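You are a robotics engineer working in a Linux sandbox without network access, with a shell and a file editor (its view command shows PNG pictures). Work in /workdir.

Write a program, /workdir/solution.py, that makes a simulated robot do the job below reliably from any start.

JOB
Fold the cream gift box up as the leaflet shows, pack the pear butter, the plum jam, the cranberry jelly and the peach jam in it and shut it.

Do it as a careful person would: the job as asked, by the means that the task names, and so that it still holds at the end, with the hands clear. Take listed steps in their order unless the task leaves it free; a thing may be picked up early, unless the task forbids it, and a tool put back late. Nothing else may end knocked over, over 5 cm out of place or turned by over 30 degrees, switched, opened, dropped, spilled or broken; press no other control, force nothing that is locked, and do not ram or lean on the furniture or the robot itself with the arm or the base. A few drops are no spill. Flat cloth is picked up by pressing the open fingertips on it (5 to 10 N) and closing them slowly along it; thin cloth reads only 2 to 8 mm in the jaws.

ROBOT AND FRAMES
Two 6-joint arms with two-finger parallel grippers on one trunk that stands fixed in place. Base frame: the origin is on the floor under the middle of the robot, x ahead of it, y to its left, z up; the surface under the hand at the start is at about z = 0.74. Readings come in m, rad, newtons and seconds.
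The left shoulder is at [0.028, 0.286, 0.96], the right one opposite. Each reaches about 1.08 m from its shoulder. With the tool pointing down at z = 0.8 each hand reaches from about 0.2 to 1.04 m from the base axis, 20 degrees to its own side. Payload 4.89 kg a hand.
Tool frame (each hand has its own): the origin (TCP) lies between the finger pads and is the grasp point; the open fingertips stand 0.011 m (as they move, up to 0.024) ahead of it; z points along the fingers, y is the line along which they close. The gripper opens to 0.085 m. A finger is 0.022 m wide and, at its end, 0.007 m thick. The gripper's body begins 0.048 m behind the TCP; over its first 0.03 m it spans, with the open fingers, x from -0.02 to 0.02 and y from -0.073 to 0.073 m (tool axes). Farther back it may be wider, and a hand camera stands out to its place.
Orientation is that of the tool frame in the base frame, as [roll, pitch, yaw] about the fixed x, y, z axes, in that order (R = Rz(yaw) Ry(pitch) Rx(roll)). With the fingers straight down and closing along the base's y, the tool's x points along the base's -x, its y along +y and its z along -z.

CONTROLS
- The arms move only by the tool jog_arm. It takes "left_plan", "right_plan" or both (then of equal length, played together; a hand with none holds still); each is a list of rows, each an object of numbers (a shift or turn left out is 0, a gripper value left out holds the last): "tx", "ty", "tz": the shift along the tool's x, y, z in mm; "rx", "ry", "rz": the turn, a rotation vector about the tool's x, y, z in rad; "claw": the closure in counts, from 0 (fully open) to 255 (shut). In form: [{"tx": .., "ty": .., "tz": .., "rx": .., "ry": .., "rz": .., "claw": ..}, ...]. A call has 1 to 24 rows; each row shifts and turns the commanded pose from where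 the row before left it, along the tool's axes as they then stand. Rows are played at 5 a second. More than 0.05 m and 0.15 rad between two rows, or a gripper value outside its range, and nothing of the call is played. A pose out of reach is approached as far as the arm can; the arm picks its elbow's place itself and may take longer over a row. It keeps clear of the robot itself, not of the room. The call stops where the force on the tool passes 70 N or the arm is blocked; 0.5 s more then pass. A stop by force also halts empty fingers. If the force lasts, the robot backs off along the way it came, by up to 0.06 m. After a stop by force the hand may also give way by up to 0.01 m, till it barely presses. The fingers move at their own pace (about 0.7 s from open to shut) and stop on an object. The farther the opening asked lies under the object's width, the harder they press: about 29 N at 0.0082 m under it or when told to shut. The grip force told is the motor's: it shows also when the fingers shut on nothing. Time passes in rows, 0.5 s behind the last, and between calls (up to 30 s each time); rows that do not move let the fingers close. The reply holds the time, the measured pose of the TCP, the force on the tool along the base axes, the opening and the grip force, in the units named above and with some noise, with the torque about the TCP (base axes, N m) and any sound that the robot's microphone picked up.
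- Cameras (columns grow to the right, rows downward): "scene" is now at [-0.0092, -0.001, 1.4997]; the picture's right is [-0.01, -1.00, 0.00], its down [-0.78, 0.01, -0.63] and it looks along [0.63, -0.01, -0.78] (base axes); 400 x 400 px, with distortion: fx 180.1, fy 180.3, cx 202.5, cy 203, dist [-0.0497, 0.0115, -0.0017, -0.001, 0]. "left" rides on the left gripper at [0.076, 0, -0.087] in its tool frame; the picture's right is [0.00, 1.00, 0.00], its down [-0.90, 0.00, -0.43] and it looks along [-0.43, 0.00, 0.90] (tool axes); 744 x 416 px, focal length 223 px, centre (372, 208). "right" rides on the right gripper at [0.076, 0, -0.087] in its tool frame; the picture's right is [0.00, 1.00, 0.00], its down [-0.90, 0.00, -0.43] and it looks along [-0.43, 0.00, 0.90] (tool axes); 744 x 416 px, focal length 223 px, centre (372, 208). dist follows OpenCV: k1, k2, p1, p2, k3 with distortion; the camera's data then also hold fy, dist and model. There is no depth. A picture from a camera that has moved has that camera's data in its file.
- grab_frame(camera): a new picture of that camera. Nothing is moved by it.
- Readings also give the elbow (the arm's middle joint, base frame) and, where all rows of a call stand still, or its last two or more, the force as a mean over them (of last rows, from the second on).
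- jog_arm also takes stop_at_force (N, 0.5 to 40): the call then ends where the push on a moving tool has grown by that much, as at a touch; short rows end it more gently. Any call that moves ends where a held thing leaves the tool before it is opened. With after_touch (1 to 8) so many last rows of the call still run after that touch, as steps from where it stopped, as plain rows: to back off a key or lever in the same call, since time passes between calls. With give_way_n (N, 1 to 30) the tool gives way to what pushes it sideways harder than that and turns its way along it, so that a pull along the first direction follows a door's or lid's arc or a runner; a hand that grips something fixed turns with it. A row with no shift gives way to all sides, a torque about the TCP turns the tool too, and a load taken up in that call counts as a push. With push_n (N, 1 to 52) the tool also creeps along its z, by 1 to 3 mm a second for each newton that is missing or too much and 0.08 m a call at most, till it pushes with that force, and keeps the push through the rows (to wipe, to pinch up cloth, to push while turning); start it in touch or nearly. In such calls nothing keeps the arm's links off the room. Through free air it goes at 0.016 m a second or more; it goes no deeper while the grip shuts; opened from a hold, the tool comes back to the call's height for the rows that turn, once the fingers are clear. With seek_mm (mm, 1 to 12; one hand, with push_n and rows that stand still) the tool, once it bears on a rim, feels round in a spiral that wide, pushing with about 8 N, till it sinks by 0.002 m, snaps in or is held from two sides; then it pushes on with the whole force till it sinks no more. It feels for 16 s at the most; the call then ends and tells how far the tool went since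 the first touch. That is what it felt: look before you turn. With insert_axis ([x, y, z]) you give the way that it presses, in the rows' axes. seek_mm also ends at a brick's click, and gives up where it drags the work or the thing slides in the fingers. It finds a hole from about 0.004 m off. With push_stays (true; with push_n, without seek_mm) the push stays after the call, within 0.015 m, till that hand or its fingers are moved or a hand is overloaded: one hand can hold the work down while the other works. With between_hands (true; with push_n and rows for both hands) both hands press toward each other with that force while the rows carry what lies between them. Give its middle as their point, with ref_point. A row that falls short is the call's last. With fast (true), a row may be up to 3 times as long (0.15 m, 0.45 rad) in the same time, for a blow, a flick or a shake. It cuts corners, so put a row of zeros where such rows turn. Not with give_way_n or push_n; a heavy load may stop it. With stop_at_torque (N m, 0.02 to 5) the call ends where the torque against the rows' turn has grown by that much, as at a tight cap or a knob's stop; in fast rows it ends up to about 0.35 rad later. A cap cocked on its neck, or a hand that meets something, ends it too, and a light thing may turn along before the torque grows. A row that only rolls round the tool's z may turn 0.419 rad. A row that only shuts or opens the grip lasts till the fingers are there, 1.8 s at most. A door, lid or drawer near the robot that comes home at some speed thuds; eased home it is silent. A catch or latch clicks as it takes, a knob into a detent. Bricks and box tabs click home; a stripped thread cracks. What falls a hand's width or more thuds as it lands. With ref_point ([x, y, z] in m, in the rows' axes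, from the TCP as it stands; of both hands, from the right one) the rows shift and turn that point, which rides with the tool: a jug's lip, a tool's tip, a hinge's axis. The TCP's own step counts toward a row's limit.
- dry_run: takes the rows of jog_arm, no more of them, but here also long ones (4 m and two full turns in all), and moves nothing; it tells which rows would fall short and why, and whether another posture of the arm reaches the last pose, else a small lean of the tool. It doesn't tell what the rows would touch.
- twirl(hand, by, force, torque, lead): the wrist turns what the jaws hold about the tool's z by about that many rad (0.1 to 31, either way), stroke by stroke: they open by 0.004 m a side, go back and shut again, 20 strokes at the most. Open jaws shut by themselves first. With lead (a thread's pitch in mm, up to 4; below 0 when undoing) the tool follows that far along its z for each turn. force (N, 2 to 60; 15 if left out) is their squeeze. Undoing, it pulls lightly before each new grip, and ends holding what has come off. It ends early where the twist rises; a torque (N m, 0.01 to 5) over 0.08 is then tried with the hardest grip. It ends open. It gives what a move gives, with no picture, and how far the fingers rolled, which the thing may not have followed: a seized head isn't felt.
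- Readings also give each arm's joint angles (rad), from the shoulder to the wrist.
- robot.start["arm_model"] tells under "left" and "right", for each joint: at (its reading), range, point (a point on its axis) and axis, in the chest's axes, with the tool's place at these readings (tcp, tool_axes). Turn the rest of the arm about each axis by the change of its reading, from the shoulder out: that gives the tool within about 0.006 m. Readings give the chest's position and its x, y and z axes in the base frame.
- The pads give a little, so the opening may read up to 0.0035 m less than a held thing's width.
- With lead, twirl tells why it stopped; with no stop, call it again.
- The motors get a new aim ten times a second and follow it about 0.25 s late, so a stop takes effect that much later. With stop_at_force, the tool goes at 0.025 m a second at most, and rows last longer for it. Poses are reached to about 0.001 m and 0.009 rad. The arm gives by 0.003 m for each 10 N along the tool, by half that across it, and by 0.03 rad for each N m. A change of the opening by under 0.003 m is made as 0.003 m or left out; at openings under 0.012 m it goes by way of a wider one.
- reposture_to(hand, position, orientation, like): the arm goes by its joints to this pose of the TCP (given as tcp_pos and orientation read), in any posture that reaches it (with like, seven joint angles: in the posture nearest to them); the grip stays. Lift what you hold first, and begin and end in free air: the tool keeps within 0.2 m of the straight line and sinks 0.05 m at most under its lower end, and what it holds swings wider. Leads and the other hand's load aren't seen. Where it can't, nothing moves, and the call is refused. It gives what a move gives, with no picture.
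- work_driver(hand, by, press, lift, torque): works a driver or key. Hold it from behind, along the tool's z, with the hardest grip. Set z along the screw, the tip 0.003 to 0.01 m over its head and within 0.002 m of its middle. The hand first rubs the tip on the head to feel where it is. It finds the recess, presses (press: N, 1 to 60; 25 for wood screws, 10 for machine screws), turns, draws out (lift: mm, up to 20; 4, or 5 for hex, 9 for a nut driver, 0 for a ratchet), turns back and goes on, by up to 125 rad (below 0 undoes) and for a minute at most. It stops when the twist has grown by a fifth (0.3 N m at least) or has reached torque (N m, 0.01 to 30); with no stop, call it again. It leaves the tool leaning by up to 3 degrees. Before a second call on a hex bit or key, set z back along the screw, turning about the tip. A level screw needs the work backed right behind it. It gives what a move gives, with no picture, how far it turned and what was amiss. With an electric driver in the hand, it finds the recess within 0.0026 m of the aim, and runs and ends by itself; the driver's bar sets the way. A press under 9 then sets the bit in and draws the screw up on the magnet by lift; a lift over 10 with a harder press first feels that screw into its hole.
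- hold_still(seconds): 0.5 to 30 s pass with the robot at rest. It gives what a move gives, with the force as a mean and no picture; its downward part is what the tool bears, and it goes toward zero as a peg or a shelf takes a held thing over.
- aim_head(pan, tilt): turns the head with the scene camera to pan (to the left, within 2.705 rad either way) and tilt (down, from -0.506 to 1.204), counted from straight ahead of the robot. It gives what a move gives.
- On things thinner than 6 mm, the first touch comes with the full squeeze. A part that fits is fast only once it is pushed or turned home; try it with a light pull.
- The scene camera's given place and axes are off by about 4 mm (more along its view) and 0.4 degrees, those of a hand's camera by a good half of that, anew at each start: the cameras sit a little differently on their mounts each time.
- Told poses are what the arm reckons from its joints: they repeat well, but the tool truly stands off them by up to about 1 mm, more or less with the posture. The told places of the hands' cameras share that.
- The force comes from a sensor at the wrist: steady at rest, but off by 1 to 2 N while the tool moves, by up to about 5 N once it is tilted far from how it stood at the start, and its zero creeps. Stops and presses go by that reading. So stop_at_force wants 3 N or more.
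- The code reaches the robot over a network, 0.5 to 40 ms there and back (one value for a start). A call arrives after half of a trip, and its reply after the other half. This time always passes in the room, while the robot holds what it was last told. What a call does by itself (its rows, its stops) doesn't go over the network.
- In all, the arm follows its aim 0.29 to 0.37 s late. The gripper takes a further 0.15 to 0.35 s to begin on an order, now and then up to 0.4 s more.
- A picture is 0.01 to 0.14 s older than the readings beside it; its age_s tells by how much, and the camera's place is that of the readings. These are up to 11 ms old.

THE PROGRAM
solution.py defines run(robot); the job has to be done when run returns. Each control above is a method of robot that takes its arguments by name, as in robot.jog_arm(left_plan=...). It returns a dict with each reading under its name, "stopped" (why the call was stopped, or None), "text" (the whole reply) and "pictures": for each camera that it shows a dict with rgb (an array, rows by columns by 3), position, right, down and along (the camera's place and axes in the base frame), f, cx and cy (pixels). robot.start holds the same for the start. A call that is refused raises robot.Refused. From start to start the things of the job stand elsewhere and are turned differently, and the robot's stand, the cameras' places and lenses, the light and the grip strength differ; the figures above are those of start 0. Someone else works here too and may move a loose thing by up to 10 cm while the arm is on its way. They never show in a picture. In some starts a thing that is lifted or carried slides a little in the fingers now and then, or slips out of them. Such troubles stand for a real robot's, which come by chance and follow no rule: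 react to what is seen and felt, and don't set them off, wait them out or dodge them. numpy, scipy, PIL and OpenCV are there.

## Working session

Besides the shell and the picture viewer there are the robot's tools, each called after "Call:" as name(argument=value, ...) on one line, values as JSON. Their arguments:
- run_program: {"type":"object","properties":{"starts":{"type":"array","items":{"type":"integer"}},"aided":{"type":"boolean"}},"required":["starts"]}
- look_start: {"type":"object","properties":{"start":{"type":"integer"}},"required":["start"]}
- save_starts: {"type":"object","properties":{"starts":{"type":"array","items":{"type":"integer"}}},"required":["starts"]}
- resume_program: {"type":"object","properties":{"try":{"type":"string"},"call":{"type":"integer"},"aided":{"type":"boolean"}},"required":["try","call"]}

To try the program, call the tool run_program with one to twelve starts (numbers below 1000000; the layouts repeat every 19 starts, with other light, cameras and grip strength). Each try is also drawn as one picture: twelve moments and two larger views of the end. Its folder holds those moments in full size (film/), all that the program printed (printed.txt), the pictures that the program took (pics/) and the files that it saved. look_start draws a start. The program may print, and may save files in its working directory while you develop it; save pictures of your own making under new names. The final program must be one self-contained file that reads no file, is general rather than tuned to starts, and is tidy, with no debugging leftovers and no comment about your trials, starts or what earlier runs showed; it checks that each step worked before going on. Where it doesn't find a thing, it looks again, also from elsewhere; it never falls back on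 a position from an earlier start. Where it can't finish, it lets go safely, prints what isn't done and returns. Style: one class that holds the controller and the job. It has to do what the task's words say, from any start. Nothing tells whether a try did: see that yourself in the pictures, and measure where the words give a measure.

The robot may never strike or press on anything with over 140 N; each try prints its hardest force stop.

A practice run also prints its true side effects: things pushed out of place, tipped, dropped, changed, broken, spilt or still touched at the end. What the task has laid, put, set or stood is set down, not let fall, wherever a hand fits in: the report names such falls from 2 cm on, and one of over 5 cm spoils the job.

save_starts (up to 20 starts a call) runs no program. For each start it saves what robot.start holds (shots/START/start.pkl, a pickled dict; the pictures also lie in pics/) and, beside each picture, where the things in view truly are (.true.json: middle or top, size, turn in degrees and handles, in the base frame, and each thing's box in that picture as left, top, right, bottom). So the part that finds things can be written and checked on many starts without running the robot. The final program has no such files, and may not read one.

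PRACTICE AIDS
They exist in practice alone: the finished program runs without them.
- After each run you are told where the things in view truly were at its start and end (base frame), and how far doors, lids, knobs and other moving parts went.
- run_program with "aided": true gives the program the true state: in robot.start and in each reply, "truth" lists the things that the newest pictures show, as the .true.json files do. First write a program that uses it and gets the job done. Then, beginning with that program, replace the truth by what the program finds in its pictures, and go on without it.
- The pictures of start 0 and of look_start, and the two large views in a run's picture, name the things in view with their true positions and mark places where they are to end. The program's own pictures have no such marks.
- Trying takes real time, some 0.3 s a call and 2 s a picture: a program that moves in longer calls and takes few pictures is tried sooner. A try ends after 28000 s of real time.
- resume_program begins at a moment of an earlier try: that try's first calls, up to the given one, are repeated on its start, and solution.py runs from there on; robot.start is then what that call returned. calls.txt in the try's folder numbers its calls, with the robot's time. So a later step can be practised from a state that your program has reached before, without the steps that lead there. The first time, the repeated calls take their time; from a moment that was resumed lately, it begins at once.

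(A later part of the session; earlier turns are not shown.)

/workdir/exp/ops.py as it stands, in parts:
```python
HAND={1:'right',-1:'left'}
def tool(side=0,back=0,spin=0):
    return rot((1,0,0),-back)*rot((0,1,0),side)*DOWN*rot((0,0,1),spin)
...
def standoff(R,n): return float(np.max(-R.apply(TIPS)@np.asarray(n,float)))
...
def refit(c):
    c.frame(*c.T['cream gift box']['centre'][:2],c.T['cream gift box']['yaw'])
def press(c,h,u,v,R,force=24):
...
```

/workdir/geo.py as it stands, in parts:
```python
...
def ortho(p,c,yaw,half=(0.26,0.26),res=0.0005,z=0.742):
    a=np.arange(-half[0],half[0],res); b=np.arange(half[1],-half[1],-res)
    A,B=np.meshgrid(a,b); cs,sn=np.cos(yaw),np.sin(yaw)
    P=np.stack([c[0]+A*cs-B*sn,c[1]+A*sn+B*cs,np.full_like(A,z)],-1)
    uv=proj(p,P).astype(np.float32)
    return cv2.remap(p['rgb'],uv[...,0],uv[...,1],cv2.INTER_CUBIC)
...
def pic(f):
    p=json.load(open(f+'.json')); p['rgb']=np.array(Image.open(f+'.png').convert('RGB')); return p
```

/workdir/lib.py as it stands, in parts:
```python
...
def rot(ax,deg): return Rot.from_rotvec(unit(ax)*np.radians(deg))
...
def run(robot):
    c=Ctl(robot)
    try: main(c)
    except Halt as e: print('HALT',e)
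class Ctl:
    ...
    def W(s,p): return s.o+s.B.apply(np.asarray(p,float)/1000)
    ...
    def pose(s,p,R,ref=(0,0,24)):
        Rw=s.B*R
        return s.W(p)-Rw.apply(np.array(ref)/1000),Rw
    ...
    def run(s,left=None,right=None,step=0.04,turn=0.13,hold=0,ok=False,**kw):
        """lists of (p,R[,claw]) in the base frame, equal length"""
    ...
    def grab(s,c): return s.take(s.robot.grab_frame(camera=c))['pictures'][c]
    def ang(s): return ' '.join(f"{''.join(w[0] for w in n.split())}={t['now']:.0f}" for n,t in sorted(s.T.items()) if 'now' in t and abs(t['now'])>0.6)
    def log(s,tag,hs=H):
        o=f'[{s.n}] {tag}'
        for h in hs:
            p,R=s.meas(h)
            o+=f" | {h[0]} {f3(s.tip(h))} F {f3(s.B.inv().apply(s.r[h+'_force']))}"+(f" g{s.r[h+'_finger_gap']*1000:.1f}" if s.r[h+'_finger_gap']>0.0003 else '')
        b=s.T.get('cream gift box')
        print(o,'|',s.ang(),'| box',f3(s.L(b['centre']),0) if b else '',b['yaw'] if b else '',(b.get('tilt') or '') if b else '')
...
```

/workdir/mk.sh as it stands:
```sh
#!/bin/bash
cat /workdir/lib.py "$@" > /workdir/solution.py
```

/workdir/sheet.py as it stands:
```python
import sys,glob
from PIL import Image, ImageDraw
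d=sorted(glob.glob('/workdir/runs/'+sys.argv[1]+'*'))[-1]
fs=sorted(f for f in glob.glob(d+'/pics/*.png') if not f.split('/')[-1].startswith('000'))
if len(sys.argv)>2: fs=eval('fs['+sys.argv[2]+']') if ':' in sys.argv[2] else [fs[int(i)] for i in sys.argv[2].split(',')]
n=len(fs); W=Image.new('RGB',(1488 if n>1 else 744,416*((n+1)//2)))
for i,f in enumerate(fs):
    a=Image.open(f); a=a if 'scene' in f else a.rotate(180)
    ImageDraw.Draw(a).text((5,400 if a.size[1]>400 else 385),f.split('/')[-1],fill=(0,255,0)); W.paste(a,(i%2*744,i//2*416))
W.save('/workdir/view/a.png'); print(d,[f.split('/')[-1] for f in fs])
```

View /workdir/start0/pics/000_scene.png

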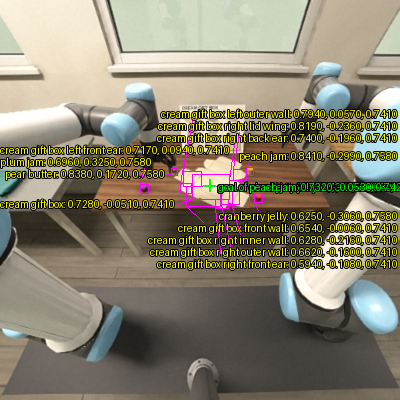

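```bash
cd /workdir; ls runs; ls runs/015_start9 runs/015_start9/pics runs/015_start9/film; cat runs/015_start9/printed.txt | cut -c1-260; python sheet.py 015; cat shots/9/pics/000_left.true.json | head -c 5000
```

```text
002_start0
003_start9
004_start9
005_start9
006_start9
007_start9
008_start9
009_start9
010_start9
011_start9
012_start9
013_start9
014_start9
015_start9
runs/015_start9:
calls.txt
film
film.png
pics
printed.txt
solution.py

runs/015_start9/film:
00_0s.png
01_6s.png
02_19s.png
03_25s.png
04_37s.png
05_42s.png
06_55s.png
07_63s.png
08_93s.png
09_98s.png
10_131s.png
11_133s.png

runs/015_start9/pics:
000_left.json
000_left.png
000_right.json
000_right.png
000_scene.json
000_scene.png
002_left.json
002_left.png
020_right.json
020_right.png
048_left.json
048_left.png
071_right.json
071_right.png
[4] press | l 0.4,45.1,-9.9 F -0.3,-2.5,10.3 g79.6 |  | box 0,0,1 -94.0 
  STOP stopped in row 4 (left hand): the held thing left the tool; the commanded pose is now the measured o
[7] dragged | l -0.1,45.5,-12.5 F -1.0,2.8,8.1 g80.7 |  | box 5,27,1 -91.0 
  STOP stopped in row 2 (left hand): the held thing left the tool; the commanded pose is now the measured o
[11] press | l -0.1,45.3,-10.0 F -1.3,-3.6,12.0 g80.3 |  | box 0,0,1 -91.0 
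[12] dragged | l -0.0,47.5,-10.5 F 0.4,3.7,8.7 g80.1 |  | box 2,4,1 -90.0 
  STOP stopped in row 2 (left hand): the held thing left the tool; the commanded pose is now the measured o
[17] seesaw | l -0.0,-85.5,-9.6 F -0.8,-0.4,0.4 | r 115.8,242.6,20.2 F -0.2,-2.8,-3.3 | bw=-1 | box 0,0,4 -90.0 11
[18] under | l -0.0,-85.4,-9.6 F -0.5,-0.2,0.6 | r 66.4,237.7,14.4 F -0.3,-2.9,-3.8 | bw=-1 | box 0,0,4 -90.0 12
[20] released | l -54.8,-0.1,40.9 F -0.5,-0.7,-0.5 | r 66.2,237.8,14.4 F 0.3,-2.5,-4.1 | bw=-1 | box -0,-1,3 -90.0 10
[26] press | l -54.7,0.4,2.0 F -1.1,-1.3,20.5 | bw=9 l=6 | box -1,-1,1 -90.0 
[27] 90 | l -54.8,0.6,2.0 F -1.6,0.0,20.3 | r 66.8,67.9,185.3 F -0.4,-1.5,-4.0 | bw=84 l=9 tf=2 | box -1,0,1 -90.0 
[28] back | l -54.8,0.6,2.0 F -1.5,-0.8,21.2 | r 66.5,228.0,69.8 F -0.3,-2.7,-3.1 | bw=32 tf=1 | box -1,0,1 -90.0 
[35] press | l -184.4,29.6,2.1 F -0.0,-2.0,18.1 | bw=32 tf=1 | box 0,0,1 -90.0 
[36] 130 | l -184.4,29.6,2.1 F -0.5,-1.8,18.1 | r 66.7,-52.4,151.7 F -0.3,-1.9,-3.6 | bw=32 liw=1 lwt=-1 l=7 tf=1 | box 0,0,1 -90.0 
[37] 140 | l -184.4,29.6,2.1 F -0.4,-1.6,18.5 | r 66.3,-77.1,130.0 F 0.1,-2.1,-3.5 | bw=32 liw=1 lwt=-1 l=7 tf=1 | box 0,0,1 -90.0 
[39] dwell | l -184.4,29.7,2.1 F -0.6,-1.3,18.1 | r 66.2,-77.3,130.0 F 0.2,-2.1,-3.3 | bw=32 liw=1 lwt=-1 l=7 tf=1 | box 0,0,1 -90.0 
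[40] back | l -184.4,29.7,2.1 F -0.1,-1.9,18.8 | r 66.1,165.2,150.0 F -0.4,-2.8,-3.5 | bw=32 liw=1 lwt=-1 l=1 tf=1 | box 0,0,1 -90.0 
[49] press | l -44.5,20.0,2.6 F -1.1,-2.6,19.0 | bw=76 l=1 tf=1 | box 0,0,1 -90.0 
[50] under | l -44.5,20.1,2.6 F -1.0,-3.1,19.4 | r 35.5,-119.4,-29.0 F -0.1,-2.0,-1.1 | bw=76 l=1 tf=1 | box 0,0,1 -90.0 
[52] 130 | l -44.5,20.5,2.6 F -0.7,-1.5,18.6 | r 35.7,-31.5,39.1 F -0.3,-3.9,-0.6 | bw=76 fw=129 l=1 tf=1 | box 0,0,1 -89.0 
[53] 137 | l -44.5,20.5,2.6 F -0.5,-1.6,19.0 | r 35.7,-26.5,35.5 F -0.1,-4.2,-0.3 | bw=76 fw=135 l=1 tf=1 | box 0,0,1 -89.0 
[55] back | l -44.5,20.7,2.6 F -1.9,1.2,18.0 | r 61.0,-120.4,88.3 F -0.2,-1.7,-1.5 | bw=76 fw=81 l=1 tf=1 | box 0,1,1 -89.0 
/workdir/runs/015_start9 ['002_left.png', '020_right.png', '048_left.png', '071_right.png']
{"time_s": 0.0, "things": [{"name": "cream gift box", "centre": [0.714, -0.012, 0.741], "size": [0.191, 0.112, 0.002], "yaw": -94.0, "tilt": 0, "foot_top_z": [0.74, 0.742], "box": [167, 215, 285, 272]}, {"name": "pear butter", "centre": [0.808, 0.287, 0.758], "size": [0.038, 0.038, 0.036], "yaw": -96.0, "tilt": 0, "foot_top_z": [0.74, 0.776], "box": [388, 279, 409, 307]}, {"name": "cream gift box inside", "top": [0.718, -0.013, 0.742], "size": [0.152, 0.086], "yaw": -94.0}, {"name": "plum jam", "centre": [0.698, 0.325, 0.758], "size": [0.038, 0.038, 0.036], "yaw": 41.0, "tilt": 0, "foot_top_z": [0.74, 0.776], "box": [411, 230, 438, 260]}, {"name": "cranberry jelly", "centre": [0.938, -0.223, 0.758], "size": [0.038, 0.038, 0.036], "yaw": 78.0, "tilt": 0, "foot_top_z": [0.74, 0.776]}, {"name": "peach jam", "centre": [0.758, -0.276, 0.758], "size": [0.038, 0.038, 0.036], "yaw": 95.0, "tilt": 0, "foot_top_z": [0.74, 0.776], "box": [63, 258, 108, 287]}, {"name": "cream gift box left front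 ear", "centre": [0.636, 0.111, 0.741], "handles": [[0.641, 0.13, 0.741]], "moves": "turns", "axis": [1.0, -0.06, 0.0], "pivot": [0.632, 0.086, 0.741], "now": -0.0, "shut_open": [90.0, 0.0], "box": [277, 188, 312, 222]}, {"name": "cream gift box left inner wall", "centre": [0.726, 0.18, 0.741], "handles": [[0.727, 0.203, 0.741]], "moves": "turns", "axis": [1.0, -0.06, 0.0], "pivot": [0.724, 0.15, 0.741], "now": 0.0, "shut_open": [90.0, 0.0], "box": [323, 225, 359, 275]}, {"name": "cream gift box right inner wall", "centre": [0.702, -0.205, 0.741], "handles": [[0.701, -0.228, 0.741]], "moves": "turns", "axis": [-1.0, 0.06, 0.0], "pivot": [0.704, -0.175, 0.741], "now": 0.0, "shut_open": [90.0, 0.0], "box": [89, 214, 149, 266]}, {"name": "cream gift box left wall top", "centre": [0.724, 0.148, 0.741], "moves": "turns", "axis": [1.0, -0.06, 0.0], "pivot": [0.724, 0.145, 0.741], "now": 0.0, "shut_open": [90.0, 0.0], "box": [320, 225, 324, 274]}, {"name": "cream gift box right wall top", "centre": [0.704, -0.172, 0.741], "moves": "turns", "axis": [-1.0, 0.06, 0.0], "pivot": [0.704, -0.17, 0.741], "now": 0.0, "shut_open": [90.0, 0.0], "box": [126, 214, 152, 266]}, {"name": "cream gift box left outer wall", "centre": [0.722, 0.114, 0.741], "moves": "turns", "axis": [1.0, -0.06, 0.0], "pivot": [0.72, 0.083, 0.741], "now": -0.0, "shut_open": [90.0, 0.0], "box": [283, 221, 322, 276]}, {"name": "cream gift box right front ear", "centre": [0.621, -0.125, 0.741], "handles": [[0.624, -0.145, 0.741]], "moves": "turns", "axis": [-1.0, 0.06, 0.0], "pivot": [0.621, -0.1, 0.741], "now": -0.0, "shut_open": [90.0, 0.0], "box": [125, 181, 168, 215]}, {"name": "cream gift box right outer wall", "centre": [0.706, -0.139, 0.741], "moves": "turns", "axis": [-1.0, 0.06, 0.0], "pivot": [0.708, -0.108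, 0.741], "now": -0.0, "shut_open": [90.0, 0.0], "box": [128, 213, 186, 269]}, {"name": "cream gift box front wall", "centre": [0.627, -0.007, 0.741], "moves": "turns", "axis": [0.06, 1.0, 0.0], "pivot": [0.658, -0.009, 0.741], "now": 0.0, "shut_open": [90.0, 0.0], "box": [155, 180, 282, 222]}, {"name": "cream gift box right back ear", "centre": [0.792, -0.136, 0.741], "handles": [[0.787, -0.155, 0.741]], "moves": "turns", "axis": [-1.0, 0.06, 0.0], "pivot": [0.796, -0.111, 0.741], "now": 0.0, "shut_open": [90.0, 0.0], "box": [161, 268, 196, 292]}]}
```

View /workdir/view/a.png

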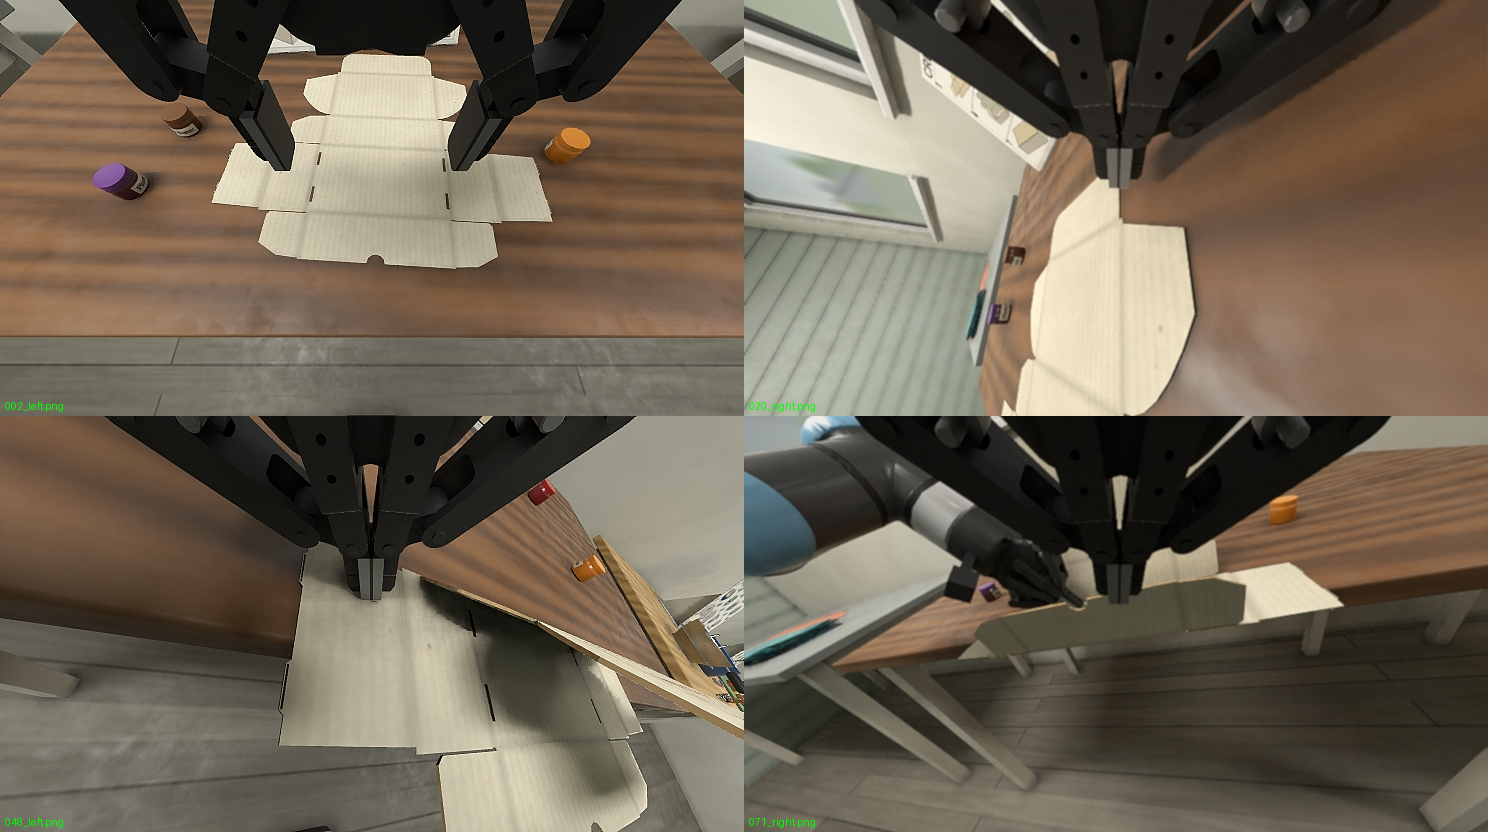

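```bash
cd /workdir; cat > model.py <<'EOF'
import numpy as np
from scipy.spatial.transform import Rotation as Rot
def mirror(P): return [(-u,v) for u,v in P][::-1]
def both(P): return P+mirror(P)
EAR=[(93,57),(144.5,57.5),(144.5,100),(120,114.5),(93,117.5)]
WING=[(88.5,120),(104,124),(119,134),(133,150),(142,169),(142,206),(88.5,226)]
PANELS={'base':(None,None,None,both([(95.5,-56),(95.5,56)])),
 'front':('base',(0,-56),(0,-1),both([(93,-118),(93,-56)])),
 'back':('base',(0,56),(0,1),both([(93,56),(93,118)])),
 'lid':('back',(0,118),(0,1),both([(88.5,118),(88.5,228)])),
 'tuck':('lid',(0,228),(0,1),both([(84.5,228),(84.5,270),(80,281),(70,285.5)]))}
for s,n in ((1,'R'),(-1,'L')):
    f=(lambda P:P) if s>0 else mirror
    PANELS['fear'+n]=('front',(93*s,0),(s,0),f([(u,-v) for u,v in EAR][::-1]))
    PANELS['bear'+n]=('back',(93*s,0),(s,0),f(EAR))
    PANELS['outer'+n]=('base',(95.5*s,0),(s,0),f([(95.5,-55.5),(158,-55.5),(158,55.5),(95.5,55.5)]))
    PANELS['top'+n]=('outer'+n,(158*s,0),(s,0),f([(158,-54),(163,-54),(163,54),(158,54)]))
    PANELS['inner'+n]=('top'+n,(163*s,0),(s,0),f([(163,-53),(224,-53),(224,53),(163,53)]))
    PANELS['wing'+n]=('lid',(88.5*s,0),(s,0),f(WING))
def frames(ang):
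    T={}
    for n,(par,p,out,poly) in PANELS.items():
        if par is None: T[n]=np.eye(4); T[n][2,3]=1; continue
        R=Rot.from_rotvec(np.cross((*out,0),(0,0,1))*np.radians(ang.get(n,0))).as_matrix(); p=np.array([*p,0.])
        M=np.eye(4); M[:3,:3]=R; M[:3,3]=p-R@p; T[n]=T[par]@M
    return T
def polys(ang):
    T=frames(ang); return {n:np.array([(u,v,0,1) for u,v in PANELS[n][3]])@T[n][:3].T for n in PANELS}
import cv2
_S={}
def samples(n):
    if n not in _S:
        P=np.array(PANELS[n][3],np.float32); lo,hi=P.min(0),P.max(0)
        G=[(u,v) for u in np.arange(lo[0],hi[0],3) for v in np.arange(lo[1],hi[1],3) if cv2.pointPolygonTest(P,(float(u),float(v)),False)>0]
        for a,b in zip(P,np.roll(P,-1,0)): G+=list(np.linspace(a,b,int(np.linalg.norm(b-a)/1.5)+2))
        _S[n]=np.array([(u,v,0,1) for u,v in G])
    return _S[n]
def ahead(g): return 11+(np.sqrt(57.1**2-(37.6-(85-g)/2)**2)-43)*13/14
def sdpoly(P,Q):
    P=np.array(P,float); d=np.full(len(Q),1e9); ins=np.zeros(len(Q),bool)
    for a,b in zip(P,np.roll(P,-1,0)):
        e=b-a; w=Q-a; t=np.clip(w@e/(e@e),0,1); d=np.minimum(d,np.linalg.norm(w-t[:,None]*e,axis=1))
        ins^=((a[1]>Q[:,1])!=(b[1]>Q[:,1]))&(Q[:,0]<a[0]+(Q[:,1]-a[1])*e[0]/(e[1]+1e-12))
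    return np.where(ins,-d,d)
def ext(a,b): return np.where((a>0)&(b>0),np.hypot(a,b),np.maximum(a,b))
def hand(Q,g):
    """signed distance of tool-frame points (mm from TCP) to hand parts"""
    t=ahead(g); h=g/2; x,y,z=Q.T; YZ=np.stack([abs(y),z],1); k=62+11*g/85
    D={'finger':ext(abs(x)-11,sdpoly([(h,t),(h+6.5,t),(h+13,t-7),(h+13,t-37),(h,t-37)],YZ)),
       'link':ext(abs(x)-20,sdpoly([(h+2,t-39),(h+13,t-37),(h+32,t-45),(k,-58),(k,-78),(30,-90),(5,-60)],YZ)),
       'palm':ext(abs(x)-np.interp(z,[-96,-60],[38,20]),sdpoly([(-1,-48),(20,-48),(38,-70),(38,-100),(-1,-100)],YZ)),
       'body':ext(np.hypot(x,y)-np.interp(z,[-150,-135],[48,38]),z+96),
       'cam':np.linalg.norm(np.maximum(abs(Q-(81,0,-97))-15,0),axis=1),
       'block':np.linalg.norm(np.maximum(abs(Q-(-45,0,-98))-(10,15,18),0),axis=1)}
    return D
def clear(ang,tcp,R,g,edge=-18,lim=6):
    T=frames(ang); out=[]
    G={n:samples(n)@T[n][:3].T for n in PANELS}
    G['table']=np.array([(u,v,-0.8) for u in np.arange(tcp[0]-240,tcp[0]+240,4) for v in np.arange(edge,300,4)])
    for n,P in G.items():
        for part,d in hand(R.inv().apply(P-tcp),g).items():
            if d.min()-0.8<lim: i=d.argmin(); out.append(f'{part}/{n} {d[i]-0.8:.1f}@{P[i][0]:.0f},{P[i][1]:.0f},{P[i][2]:.0f}')
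    return '; '.join(out)
EOF
cat > /tmp/o.py <<'EOF'
import sys; sys.path.insert(0,'/workdir')
from geo import *; from model import *
p=pic('/workdir/runs/015_start9/pics/002_left')
yaw=np.radians(-93.5); c=np.array([0.714,-0.012]); v=np.array([-np.sin(yaw),np.cos(yaw)])
im=ortho(p,c+v*0.085,yaw,half=(0.24,0.215),res=0.0004)
for n,P in polys({}).items():
    q=np.stack([(P[:,0]+240)/0.4,(215-(P[:,1]-85))/0.4],1)
    cv2.polylines(im,[np.round(q*16).astype(np.int32)],True,(255,0,0),1,cv2.LINE_AA,4)
Image.fromarray(im).save('/workdir/view/a.png')
EOF
python /tmp/o.py
```

```text
(no output)
```

View /workdir/view/a.png

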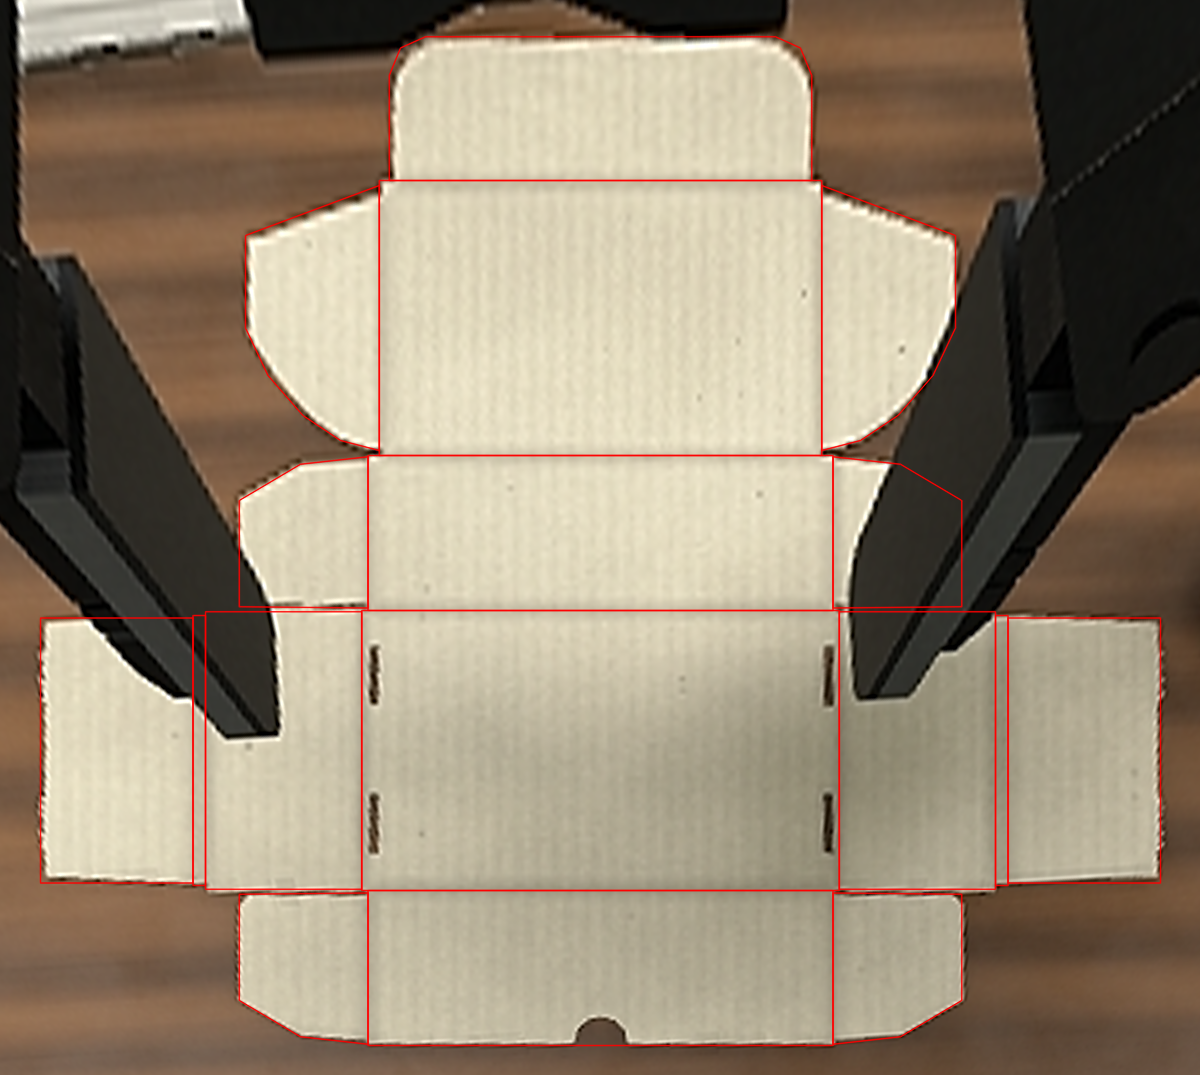

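```bash
cd /workdir; cat >> exp/ops.py <<'EOF'
def ear_pose(s,k,wall,a,r=36,h=14):
    f=np.radians(wall); t=np.radians(a)
    er=np.array([0,k*np.cos(f),np.sin(f)]); m=np.array([0,-k*np.sin(f),np.cos(f)]); U=np.array([s,0,0.])
    d=U*np.cos(t)+m*np.sin(t); n=U*np.sin(t)-m*np.cos(t)
    side=np.interp(a,[90,150],[50 if k>0 else 40,35])
    R=tool(s*side,k*np.interp(a,[0,60,130],[12 if k<0 else 0,0,-20]))
    return np.array([93*s,56*k,1])+h*er+r*d+n*(standoff(R,n)+0.8),R
EOF
cat > /tmp/c.py <<'EOF'
import sys; sys.path.insert(0,'/workdir')
from model import *
exec(open('/workdir/lib.py').read()+open('/workdir/exp/ops.py').read())
for k,n in ((-1,'fearR'),(1,'bearR')):
    for a in (-15,0,20,45,70,90,120,150,168):
        ang=dict(front=80,back=76,fearR=90); ang[n]=max(a,0)
        p,R=ear_pose(1,k,ang['front' if k<0 else 'back'],a)
        print(n,a,p,clear(ang,p-R.apply((0,0,24)),R,0))
EOF
python /tmp/c.py
```

```text
fearR -15 [123.8 -82.1  10.6] link/fearR 5.3@144,-64,44
fearR 0 [129.  -70.2  12.7] finger/fearR 0.0@135,-58,11; link/fearR 4.6@141,-64,47
fearR 20 [131.4 -58.7  14.7] finger/fearR 0.3@127,-49,31
fearR 45 [128.  -42.8  17.5] finger/fearR 0.5@123,-31,31
fearR 70 [115.3 -28.7  20. ] finger/fearR 0.5@109,-16,34
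fearR 90 [ 99.3 -23.   21. ] finger/fearR 0.1@93,-16,34
fearR 120 [ 83.  -23.2  21. ] finger/fearR 0.5@76,-32,31
fearR 150 [ 66.9 -32.1  19.4] finger/fearR 0.2@62,-42,26
fearR 168 [ 60.  -40.6  17.9] finger/front 6.0@66,-59,18; finger/fearR 0.4@64,-53,18
bearR -15 [124.2  81.3   9.1] finger/bearR 2.9@144,67,44; link/bearR -1.2@144,67,44; link/wingR 4.6@142,83,111; finger/table 3.8@139,74,-1
bearR 0 [129.   73.9  11. ] finger/bearR -3.0@144,65,38; link/bearR 3.9@144,67,44; finger/table 5.6@143,66,-1
bearR 20 [132.   61.2  14.1] finger/bearR 0.3@130,49,28
bearR 45 [127.6  43.6  18.5] finger/bearR 0.6@125,31,33
bearR 70 [113.6  29.5  22. ] finger/bearR 0.2@109,18,33
bearR 90 [98.  24.5 23.3] finger/bearR 0.1@93,32,30
bearR 120 [82.4 25.  23.2] finger/bearR 0.5@76,34,32
bearR 150 [66.6 33.9 20.9] finger/bearR 0.4@62,44,27
bearR 168 [60.  42.  18.9] finger/bearR 0.7@64,55,21
```

```bash
cd /workdir; python - <<'EOF'
s=open('exp/ops.py').read()
s=s.replace("[12 if k<0 else 0,0,-20]","[12,0,-20]")
s+='''
def ahead(g): return 11+(np.sqrt(57.1**2-(37.6-(85-g)/2)**2)-43)*13/14
def claw_of(g): return float(np.clip(255*(41.2-np.degrees(np.arcsin((37.6-(85-g)/2)/57.1)))/46.1,0,255))
def ear(c,s,k,wall,top=166,dwell=3):
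    h=HAND[s]; P=lambda a: c.pose(*ear_pose(s,k,wall,a))
    p,R=ear_pose(s,k,wall,-25)
    c.run(**{h:[c.pose(p+(70*s,0,100),R)+(255,),c.pose(p+(45*s,0,38),R),P(-25)]})
    c.run(**{h:[P(a) for a in list(range(-15,top,12))+[top]]},hold=dwell*5); c.log('ear top',[h])
    p,R=ear_pose(s,k,wall,70)
    c.run(**{h:[P(a) for a in range(top-15,70,-20)]+[P(70),c.pose(p+(60*s,0,70),R)]}); c.log('ear back',[h])
ONE=np.array([(0,0),(6.5,0),(13,-7)],float)
def jaw(s,p,n,lean,g,v,yaw=0):
    """inner finger touches p (u,w) from side n; returns tip centre, R, gap"""
    l=np.radians(lean); z=np.array([-np.sin(l),-np.cos(l)]); y=np.array([-np.cos(l),np.sin(l)])
    off=max(-(a*y+b*z)@n for a,b in ONE)
    q=np.array(p)+n*(off+0.8)-y*g/2-z*ahead(g)
    return np.array([q[0]*s,v,q[1]]),rot((0,0,1),yaw*s)*tool(s*lean),g
def lift_pose(s,a):
    t=np.radians(a); r=np.interp(a,[20,92],[115,100]); d=np.array([np.cos(t),np.sin(t)]); n=np.array([np.sin(t),-np.cos(t)])
    R=rot((0,0,1),np.interp(a,[10,60],[-20,0])*s)*tool(s*np.interp(a,[50,92],[58,45]))
    n3=np.array([n[0]*s,0,n[1]]); q=(95.5,1)+r*d
    p=np.array([q[0]*s,np.interp(a,[10,70],[-45,-8]),q[1]])+n3*(standoff(R,n3)+0.8+np.interp(a,[0,70],[10,0]))
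    return p-R.apply((0,0,24)),R,0
def roll_pose(s,b,v=-8,r=35):
    t=np.radians(b); E=np.array([95.5,63.3]); k=t/2
    E=E+5*np.array([-np.sin(k),np.cos(k)])
    p=E+r*np.array([-np.sin(t),np.cos(t)]); n=np.array([np.cos(t),np.sin(t)])
    if b<=90: return jaw(s,p,n,45,np.interp(b,[0,60],[10,58]),v)
    o=np.array([96.3+np.interp(b,[90,130],[1.5,0]),63.3-r]); e=o-(p+0.8*n)
    return jaw(s,p,n,np.degrees(np.arctan2(-e[1],e[0])),np.linalg.norm(e),v)
def tcp(c,q): return (c.W(q[0]),c.B*q[1],claw_of(q[2]))
'''
open('exp/ops.py','w').write(s)
EOF
cat > /tmp/c.py <<'EOF'
import sys; sys.path.insert(0,'/workdir')
from model import *
exec(open('/workdir/lib.py').read()+open('/workdir/exp/ops.py').read())
ang=dict(front=80,back=76,fearR=90,bearR=90)
for a in (-5,0,10,30,50,70,92):
    ang['outerR']=max(a,0); p,R,g=lift_pose(1,a); print(a,p,clear(ang,p,R,g,edge=-21))
for b in (0,30,60,90,91,120,150,170,180):
    ang.update(outerR=90,topR=b/2,innerR=b/2); p,R,g=roll_pose(1,b); print(b,p,round(g),clear(ang,p,R,g,edge=-21))
EOF
python /tmp/c.py
cat > exp/e6.py <<'EOF'
def main(c):
    c.grab('right'); c.grab('scene'); refit(c)
    ear(c,1,-1,80); ear(c,1,1,76); c.grab('right'); c.log('ears')
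    p,R,g=lift_pose(1,-4)
    c.run(right=[tcp(c,(p+(50,-15,100),R,0)),tcp(c,(p+(50,-15,0),R,0)),tcp(c,(p,R,0))])
    for aa in ((0,10,20,30,40),(50,60,70,80,92)):
        c.run(right=[tcp(c,lift_pose(1,a)) for a in aa],step=0.01); c.log('lift',['right'])
    c.grab('left'); c.log('up')
    for bb in ((0,15,30,45),(60,75,90),(100,110,120,130),(140,150,160)):
        c.run(right=[tcp(c,roll_pose(1,b)) for b in bb],step=0.005,turn=0.04); c.grab('left'); c.log('roll',['right'])
EOF
./mk.sh exp/ops.py exp/e6.py
```

```text
-5 [226.9 -52.  -21.9] link/innerR 5.0@224,-53,1
0 [229.6 -52.  -11.8] finger/innerR -0.3@224,-53,1
10 [232.2 -52.    9.4] finger/innerR 2.9@222,-53,23
30 [223.6 -36.9  52.1] finger/innerR 5.2@207,-46,65
50 [196.8 -21.8  87.7] finger/innerR 3.0@172,-32,92
70 [157.8  -8.  111.3] finger/innerR 0.4@135,-17,110
92 [114.2  -8.  118.1] finger/innerR 0.2@92,-17,107
0 [121.5  -8.  116.8] 10 finger/innerR 0.1@96,-17,108
30 [107.1  -8.  103.8] 34 finger/innerR 0.3@73,-17,105
60 [97.1 -8.  78.9] 58 finger/innerR 0.1@62,-17,86
90 [91.  -8.  60.7] 58 finger/fearR 4.2@93,-9,26; finger/outerR 2.0@96,-16,28; finger/innerR 0.3@56,-17,67
91 [90.8 -8.  61.8] 56 finger/fearR 4.0@93,-12,29; finger/outerR 1.5@96,-16,28; finger/innerR 0.3@56,-17,66
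120 [89.5 -8.  57.7] 42 finger/fearR 2.9@93,-12,29; finger/outerR 0.4@96,-16,28; finger/innerR 0.3@60,-17,48
150 [90.5 -8.  54.3] 25 finger/fearR 2.5@93,-12,29; finger/outerR 0.1@96,-16,28; finger/innerR 0.3@73,-17,34
170 [92.1 -8.  52.8] 13 finger/fearR 2.5@93,-12,29; finger/outerR 0.1@96,-16,28; finger/topR 3.0@91,-18,64; finger/innerR 0.2@85,-17,31
180 [93.  -8.  52.4] 7 finger/fearR 2.5@93,-19,30; finger/outerR -0.0@96,-16,31; link/outerR 3.9@96,-27,64; finger/topR -0.0@90,-18,64; link/topR 3.9@90,-27,64; finger/innerR -0.0@90,-17,43; link/innerR 3.9@90,11,64
```

Call:
resume_program(try="runs/015_start9", call=56, aided=true)

```text
start 9: the program ran to its end; ended at 180 s after 23 calls; force stops 0; side effects: gift mailer is still touched; gift mailer right side is still touched; picture: runs/016_start9/film.png
truly, at the start (base frame, m): cream gift box middle [0.714, -0.012, 0.741], turned -94.0 degrees; pear butter middle [0.808, 0.287, 0.758], turned -96.0 degrees; cream gift box inside top [0.718, -0.013, 0.742], turned -94.0 degrees; plum jam middle [0.698, 0.325, 0.758], turned 41.0 degrees; cranberry jelly middle [0.938, -0.223, 0.758], turned 78.0 degrees; peach jam middle [0.758, -0.276, 0.758], turned 95.0 degrees; cream gift box left front ear middle [0.636, 0.111, 0.741], turned to -0.0 degrees (shut 90.0, open 0.0); cream gift box left inner wall middle [0.726, 0.18, 0.741], turned to 0.0 degrees (shut 90.0, open 0.0); cream gift box right inner wall middle [0.702, -0.205, 0.741], turned to 0.0 degrees (shut 90.0, open 0.0); cream gift box left wall top middle [0.724, 0.148, 0.741], turned to 0.0 degrees (shut 90.0, open 0.0); cream gift box right wall top middle [0.704, -0.172, 0.741], turned to 0.0 degrees (shut 90.0, open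 0.0); cream gift box left outer wall middle [0.722, 0.114, 0.741], turned to -0.0 degrees (shut 90.0, open 0.0); cream gift box right front ear middle [0.621, -0.125, 0.741], turned to -0.0 degrees (shut 90.0, open 0.0); cream gift box right outer wall middle [0.706, -0.139, 0.741], turned to -0.0 degrees (shut 90.0, open 0.0); cream gift box front wall middle [0.627, -0.007, 0.741], turned to 0.0 degrees (shut 90.0, open 0.0); cream gift box right back ear middle [0.792, -0.136, 0.741], turned to 0.0 degrees (shut 90.0, open 0.0)
truly, at the end (base frame, m): cream gift box middle [0.533, 0.0, 0.741], turned -89.0 degrees; cream gift box inside top [0.537, 0.0, 0.742], turned -89.0 degrees; peach jam middle [0.758, -0.276, 0.758], turned 95.0 degrees; cream gift box right outer wall middle [0.534, -0.077, 0.766], turned to 127.3 degrees (shut 90.0, open 0.0); cream gift box right wall top middle [0.534, -0.056, 0.792], turned to 1.4 degrees (shut 90.0, open 0.0); cream gift box right inner wall middle [0.534, -0.035, 0.817], turned to 1.4 degrees (shut 90.0, open 0.0); cream gift box right front ear middle [0.472, -0.072, 0.772], turned to 150.1 degrees (shut 90.0, open 0.0); cream gift box right back ear middle [0.597, -0.071, 0.772], turned to 148.2 degrees (shut 90.0, open 0.0); cream gift box left outer wall middle [0.532, 0.127, 0.741], turned to 0.1 degrees (shut 90.0, open 0.0); cream gift box back wall middle [0.608, 0.001, 0.766], turned to 53.6 degrees (shut 90.0, open 0.0); cream gift box left back ear middle [0.605, 0.119, 0.765], turned to -0.0 degrees (shut 90.0, open 0.0); cream gift box left wall top middle [0.531, 0.161, 0.741], turned to -0.6 degrees (shut 90.0, open 0.0); cream gift box front wall middle [0.46, -0.001, 0.766], turned to 55.4 degrees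 (shut 90.0, open 0.0); cream gift box left front ear middle [0.459, 0.117, 0.765], turned to -0.0 degrees (shut 90.0, open 0.0); cream gift box left inner wall middle [0.531, 0.193, 0.741], turned to 0.6 degrees (shut 90.0, open 0.0); cream gift box left lid wing middle [0.658, 0.113, 0.836], turned to 0.2 degrees (shut 90.0, open 0.0)
truly, parts that move: cream gift box left front ear turns from 90 (shut) to 0 (open) degrees: -0 at the start, -0 to -0 on the way, -0 at the end; cream gift box left inner wall turns from 90 (shut) to 0 (open) degrees: 0 at the start, 0 to 0.8 on the way, 0.6 at the end; cream gift box right inner wall turns from 90 (shut) to 0 (open) degrees: 0 at the start, 0 to 9.8 on the way, 1.4 at the end; cream gift box left wall top turns from 90 (shut) to 0 (open) degrees: 0 at the start, -0.7 to 0 on the way, -0.6 at the end; cream gift box right wall top turns from 90 (shut) to 0 (open) degrees: 0 at the start, 0 to 11.1 on the way, 1.4 at the end; cream gift box left outer wall turns from 90 (shut) to 0 (open) degrees: -0 at the start, -0 to 0.1 on the way, 0.1 at the end; cream gift box right front ear turns from 90 (shut) to 0 (open) degrees: -0 at the start, -0 to 160.5 on the way, 150.1 at the end; cream gift box right outer wall turns from 90 (shut) to 0 (open) degrees: -0 at the start, -0 to 129.6 on the way, 127.3 at the end
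[5] ear top | r 60.2,-39.6,18.5 F 0.7,-0.3,-2.2 | bw=76 fw=73 l=1 rfe=160 | box -0,-1,1 -89.0 
[6] ear back | r 174.4,-28.9,90.2 F -0.5,-1.9,-2.6 | bw=76 fw=73 l=1 rfe=92 | box -0,-1,1 -89.0 
[9] ear top | r 60.7,40.4,19.6 F 0.6,-2.6,-1.9 | bw=66 fw=73 l=1 rbe=160 rfe=92 | box -0,-1,1 -89.0 
[10] ear back | r 173.6,28.9,92.5 F -0.6,-2.2,-3.5 | bw=66 fw=73 l=1 rbe=92 rfe=92 | box -0,-1,1 -89.0 
[11] ears | l -44.6,20.3,2.6 F -1.9,0.3,18.0 | r 173.6,28.9,92.5 F -0.6,-2.2,-3.5 | bw=66 fw=73 l=1 rbe=92 rfe=92 | box -0,-1,1 -89.0 
[13] lift | r 191.4,-26.1,59.1 F 0.7,-3.3,-4.2 | bw=66 fw=73 l=1 rbe=92 rfe=92 riw=7 row=31 rwt=8 | box -0,-1,1 -89.0 
[14] lift | r 97.1,-8.0,102.3 F 0.6,-1.4,-2.7 | bw=66 fw=73 l=1 rbe=92 rfe=92 riw=5 row=88 rwt=5 | box -0,-1,1 -89.0 
[15] up | l -44.6,20.3,2.6 F -0.7,-0.5,18.8 | r 97.1,-8.0,102.3 F 0.6,-1.4,-2.7 | bw=66 fw=73 l=1 rbe=92 rfe=92 riw=5 row=88 rwt=5 | box -0,-1,1 -89.0 
[17] roll | r 83.3,-8.1,76.1 F 0.2,-1.4,-1.5 g43.1 | bw=66 fw=73 l=1 rbe=114 rfe=122 riw=10 row=100 rwt=11 | box -0,-1,1 -89.0 
[19] roll | r 73.5,-7.7,44.1 F 0.2,-1.6,-0.6 g55.7 | bw=65 fw=68 l=1 rbe=143 rfe=147 riw=8 row=118 rwt=10 | box -0,-1,1 -89.0 
[21] roll | r 79.2,-8.2,35.4 F 1.2,-0.3,1.3 g33.7 | bw=56 fw=57 l=1 rbe=154 rfe=156 riw=1 row=130 rwt=2 | box -0,-1,1 -89.0 
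[23] roll | r 86.5,-7.5,29.8 F 0.9,0.4,1.1 g17.6 | bw=54 fw=55 l=1 rbe=148 rfe=150 riw=1 row=127 rwt=1 | box -0,-1,1 -89.0
```

```bash
cd /workdir
cat >> exp/ops.py <<'EOF'
def under_pose(s,hinge,r,a,v0=-45,v1=-8):
    t=np.radians(a); d=np.array([np.cos(t),np.sin(t)]); n3=np.array([np.sin(t)*s,0,-np.cos(t)])
    R=rot((0,0,1),np.interp(a,[20,70],[-20,0])*s)*tool(s*58)
    q=np.array(hinge)+r*d
    p=np.array([q[0]*s,np.interp(a,[30,80],[v0,v1]),q[1]])+n3*(standoff(R,n3)+0.8+np.interp(a,[0,60],[10,0]))
    return p-R.apply((0,0,24)),R,0
def side(c,s):
    h,o=HAND[s],HAND[-s]; RA=tool(-35*s); RS=tool(-18*s,0,90*s)
    c.run(**{o:[c.pose((-45*s,20,100),RA),c.pose((124*s,5,100),RS),c.pose((124*s,5,20),RS)]})
    press(c,o,124*s,5,RS)
    P=lambda a: tcp(c,under_pose(s,(160.5,2),45,a))
    p,R,g=under_pose(s,(160.5,2),45,-8)
    c.run(**{h:[tcp(c,(p+(50*s,-15,100),R,0)),tcp(c,(p+(50*s,-15,0),R,0)),tcp(c,(p,R,0))]})
    c.run(**{h:[P(a) for a in range(0,121,10)]},hold=15); c.grab(o); c.log('elbow')
    c.run(**{h:[P(a) for a in (100,80,60,40,20,0)]}); c.log('back',[h])
    c.run(**{o:[c.pose((124*s,5,100),RS),c.pose((-45*s,20,100),RA),c.pose((-45*s,20,20),RA)]})
    press(c,o,-45*s,20,RA)
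    P=lambda a: tcp(c,under_pose(s,(95.5,1),48,a))
    c.run(**{h:[P(a) for a in range(-10,91,10)]},hold=15); c.grab(o); c.log('outer')
    p,R,g=roll_pose(s,90); R=tool(50*s)
    c.run(**{h:[P(a) for a in (70,50,35)]+[tcp(c,(p+(90*s,0,10),R,0)),tcp(c,(p+(90*s,0,10),R,g))]},hold=2); c.log('back',[h])
    c.run(**{h:[tcp(c,(p+(30*s,0,5),R,g))]},step=0.01); c.log('in',[h])
    for bb in ((90,),(100,110,120,130),(140,150,160)):
        c.run(**{h:[tcp(c,roll_pose(s,b)) for b in bb]},step=0.005,turn=0.04); c.grab(o); c.log('roll',[h])
EOF
cat > /tmp/c.py <<'EOF'
import sys; sys.path.insert(0,'/workdir')
from model import *
exec(open('/workdir/lib.py').read()+open('/workdir/exp/ops.py').read())
ang=dict(front=76,back=70,fearR=88,bearR=88)
RS=tool(-18,0,90); print('camera dir',RS.apply((1,0,0)))
for b in (0,120): print(clear(dict(ang,topR=b/2,innerR=b/2),np.array([124,5,5])-RS.apply((0,0,24)),RS,0,edge=-21))
for a in (-8,0,10,30,50,70,90,120):
    p,R,g=under_pose(1,(160.5,2),45,a); b=max(a,0); print(a,p,clear(dict(ang,topR=b/2,innerR=b/2),p,R,g,edge=-21))
for a in (-10,0,10,30,50,70,90):
    p,R,g=under_pose(1,(95.5,1),48,a); print(a,p,clear(dict(ang,outerR=max(a,0),topR=28,innerR=28),p,R,g,edge=-21))
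EOF
python /tmp/c.py
```

```text
camera dir [-1.  -0.  -0.3]
link/fearR -9.5@94,-28,60; link/bearR -10.5@94,40,63; finger/outerR -0.1@114,-2,1; finger/table 1.9@113,3,-1
link/fearR -9.5@94,-28,60; link/bearR -10.5@94,40,63; finger/outerR -0.1@114,-2,1; link/innerR 1.3@130,-29,58; finger/table 1.9@113,3,-1
-8 [220.6 -52.  -17.1] finger/innerR -0.3@224,-53,1; link/innerR -0.2@224,-53,1
0 [224.6 -52.  -10.8] finger/innerR -3.7@224,-53,1
10 [228.2 -52.   -1.5] finger/innerR 0.1@223,-53,12
30 [229.3 -50.6  19.4] finger/innerR 4.1@216,-53,33
50 [220.2 -33.   40.3] finger/innerR 1.2@197,-41,44
70 [202.6 -15.4  54.7] finger/innerR -0.6@181,-26,55
90 [185.1  -8.   59.7] finger/innerR -0.9@162,-17,53
120 [159.2  -8.   54.2] finger/innerR -1.5@136,-17,47
-10 [157.4 -52.  -20. ] finger/outerR 3.1@158,-56,1; link/outerR 1.1@158,-56,1; finger/topR 3.3@159,-54,2; link/topR -2.8@162,-54,3; finger/innerR 4.6@162,-50,3; link/innerR -15.2@177,-53,24; palm/innerR 3.5@195,-53,51
0 [162.6 -52.  -11.8] finger/outerR -1.3@158,-56,1; finger/topR -1.2@162,-54,3; link/topR 3.9@162,-54,3; finger/innerR -1.0@162,-53,3; link/innerR -15.3@182,-53,32; palm/innerR 4.7@197,-53,54
10 [166.1 -52.   -2. ] finger/outerR 1.9@157,-56,12; finger/topR 2.1@157,-54,12; finger/innerR 3.0@161,-53,15; link/innerR -6.6@186,-53,71
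30 [166.9 -50.6  19.9] finger/outerR 4.7@150,-56,32; finger/topR 4.9@150,-54,32
50 [157.1 -33.   41.6] finger/outerR 1.9@132,-40,45; finger/topR 3.1@136,-41,49
70 [138.6 -15.4  56.5] finger/outerR 0.2@116,-25,57; finger/topR 0.4@117,-5,60; finger/innerR 5.0@116,-5,65
90 [120.1  -8.   61.7] finger/fearR 0.8@95,-16,55; finger/outerR 0.2@96,-16,55; finger/topR 2.4@96,2,64
```

```bash
cd /workdir; python - <<'EOF'
s=open('exp/ops.py').read()
s=s.replace("R=rot((0,0,1),np.interp(a,[20,70],[-20,0])*s)*tool(s*58)\n    q=np.array(hinge)","R=rot((0,0,1),np.interp(a,[20,70],[-25,0])*s)*tool(s*np.interp(a,[20,70],[70,58]))\n    q=np.array(hinge)")
s=s.replace("RS=tool(-18*s,0,90*s)","RS=tool(-12*s,0,90*s)").replace("for a in range(0,121,10)]},hold=15)","for a in range(0,111,10)]},hold=15)")
open('exp/ops.py','w').write(s)
EOF
cat > exp/e6.py <<'EOF'
def main(c):
    c.grab('right'); c.grab('scene'); refit(c)
    ear(c,1,-1,80,156); ear(c,1,1,76,156); c.grab('right'); c.log('ears')
    side(c,1)
EOF
./mk.sh exp/ops.py exp/e6.py
```

```text
(no output)
```

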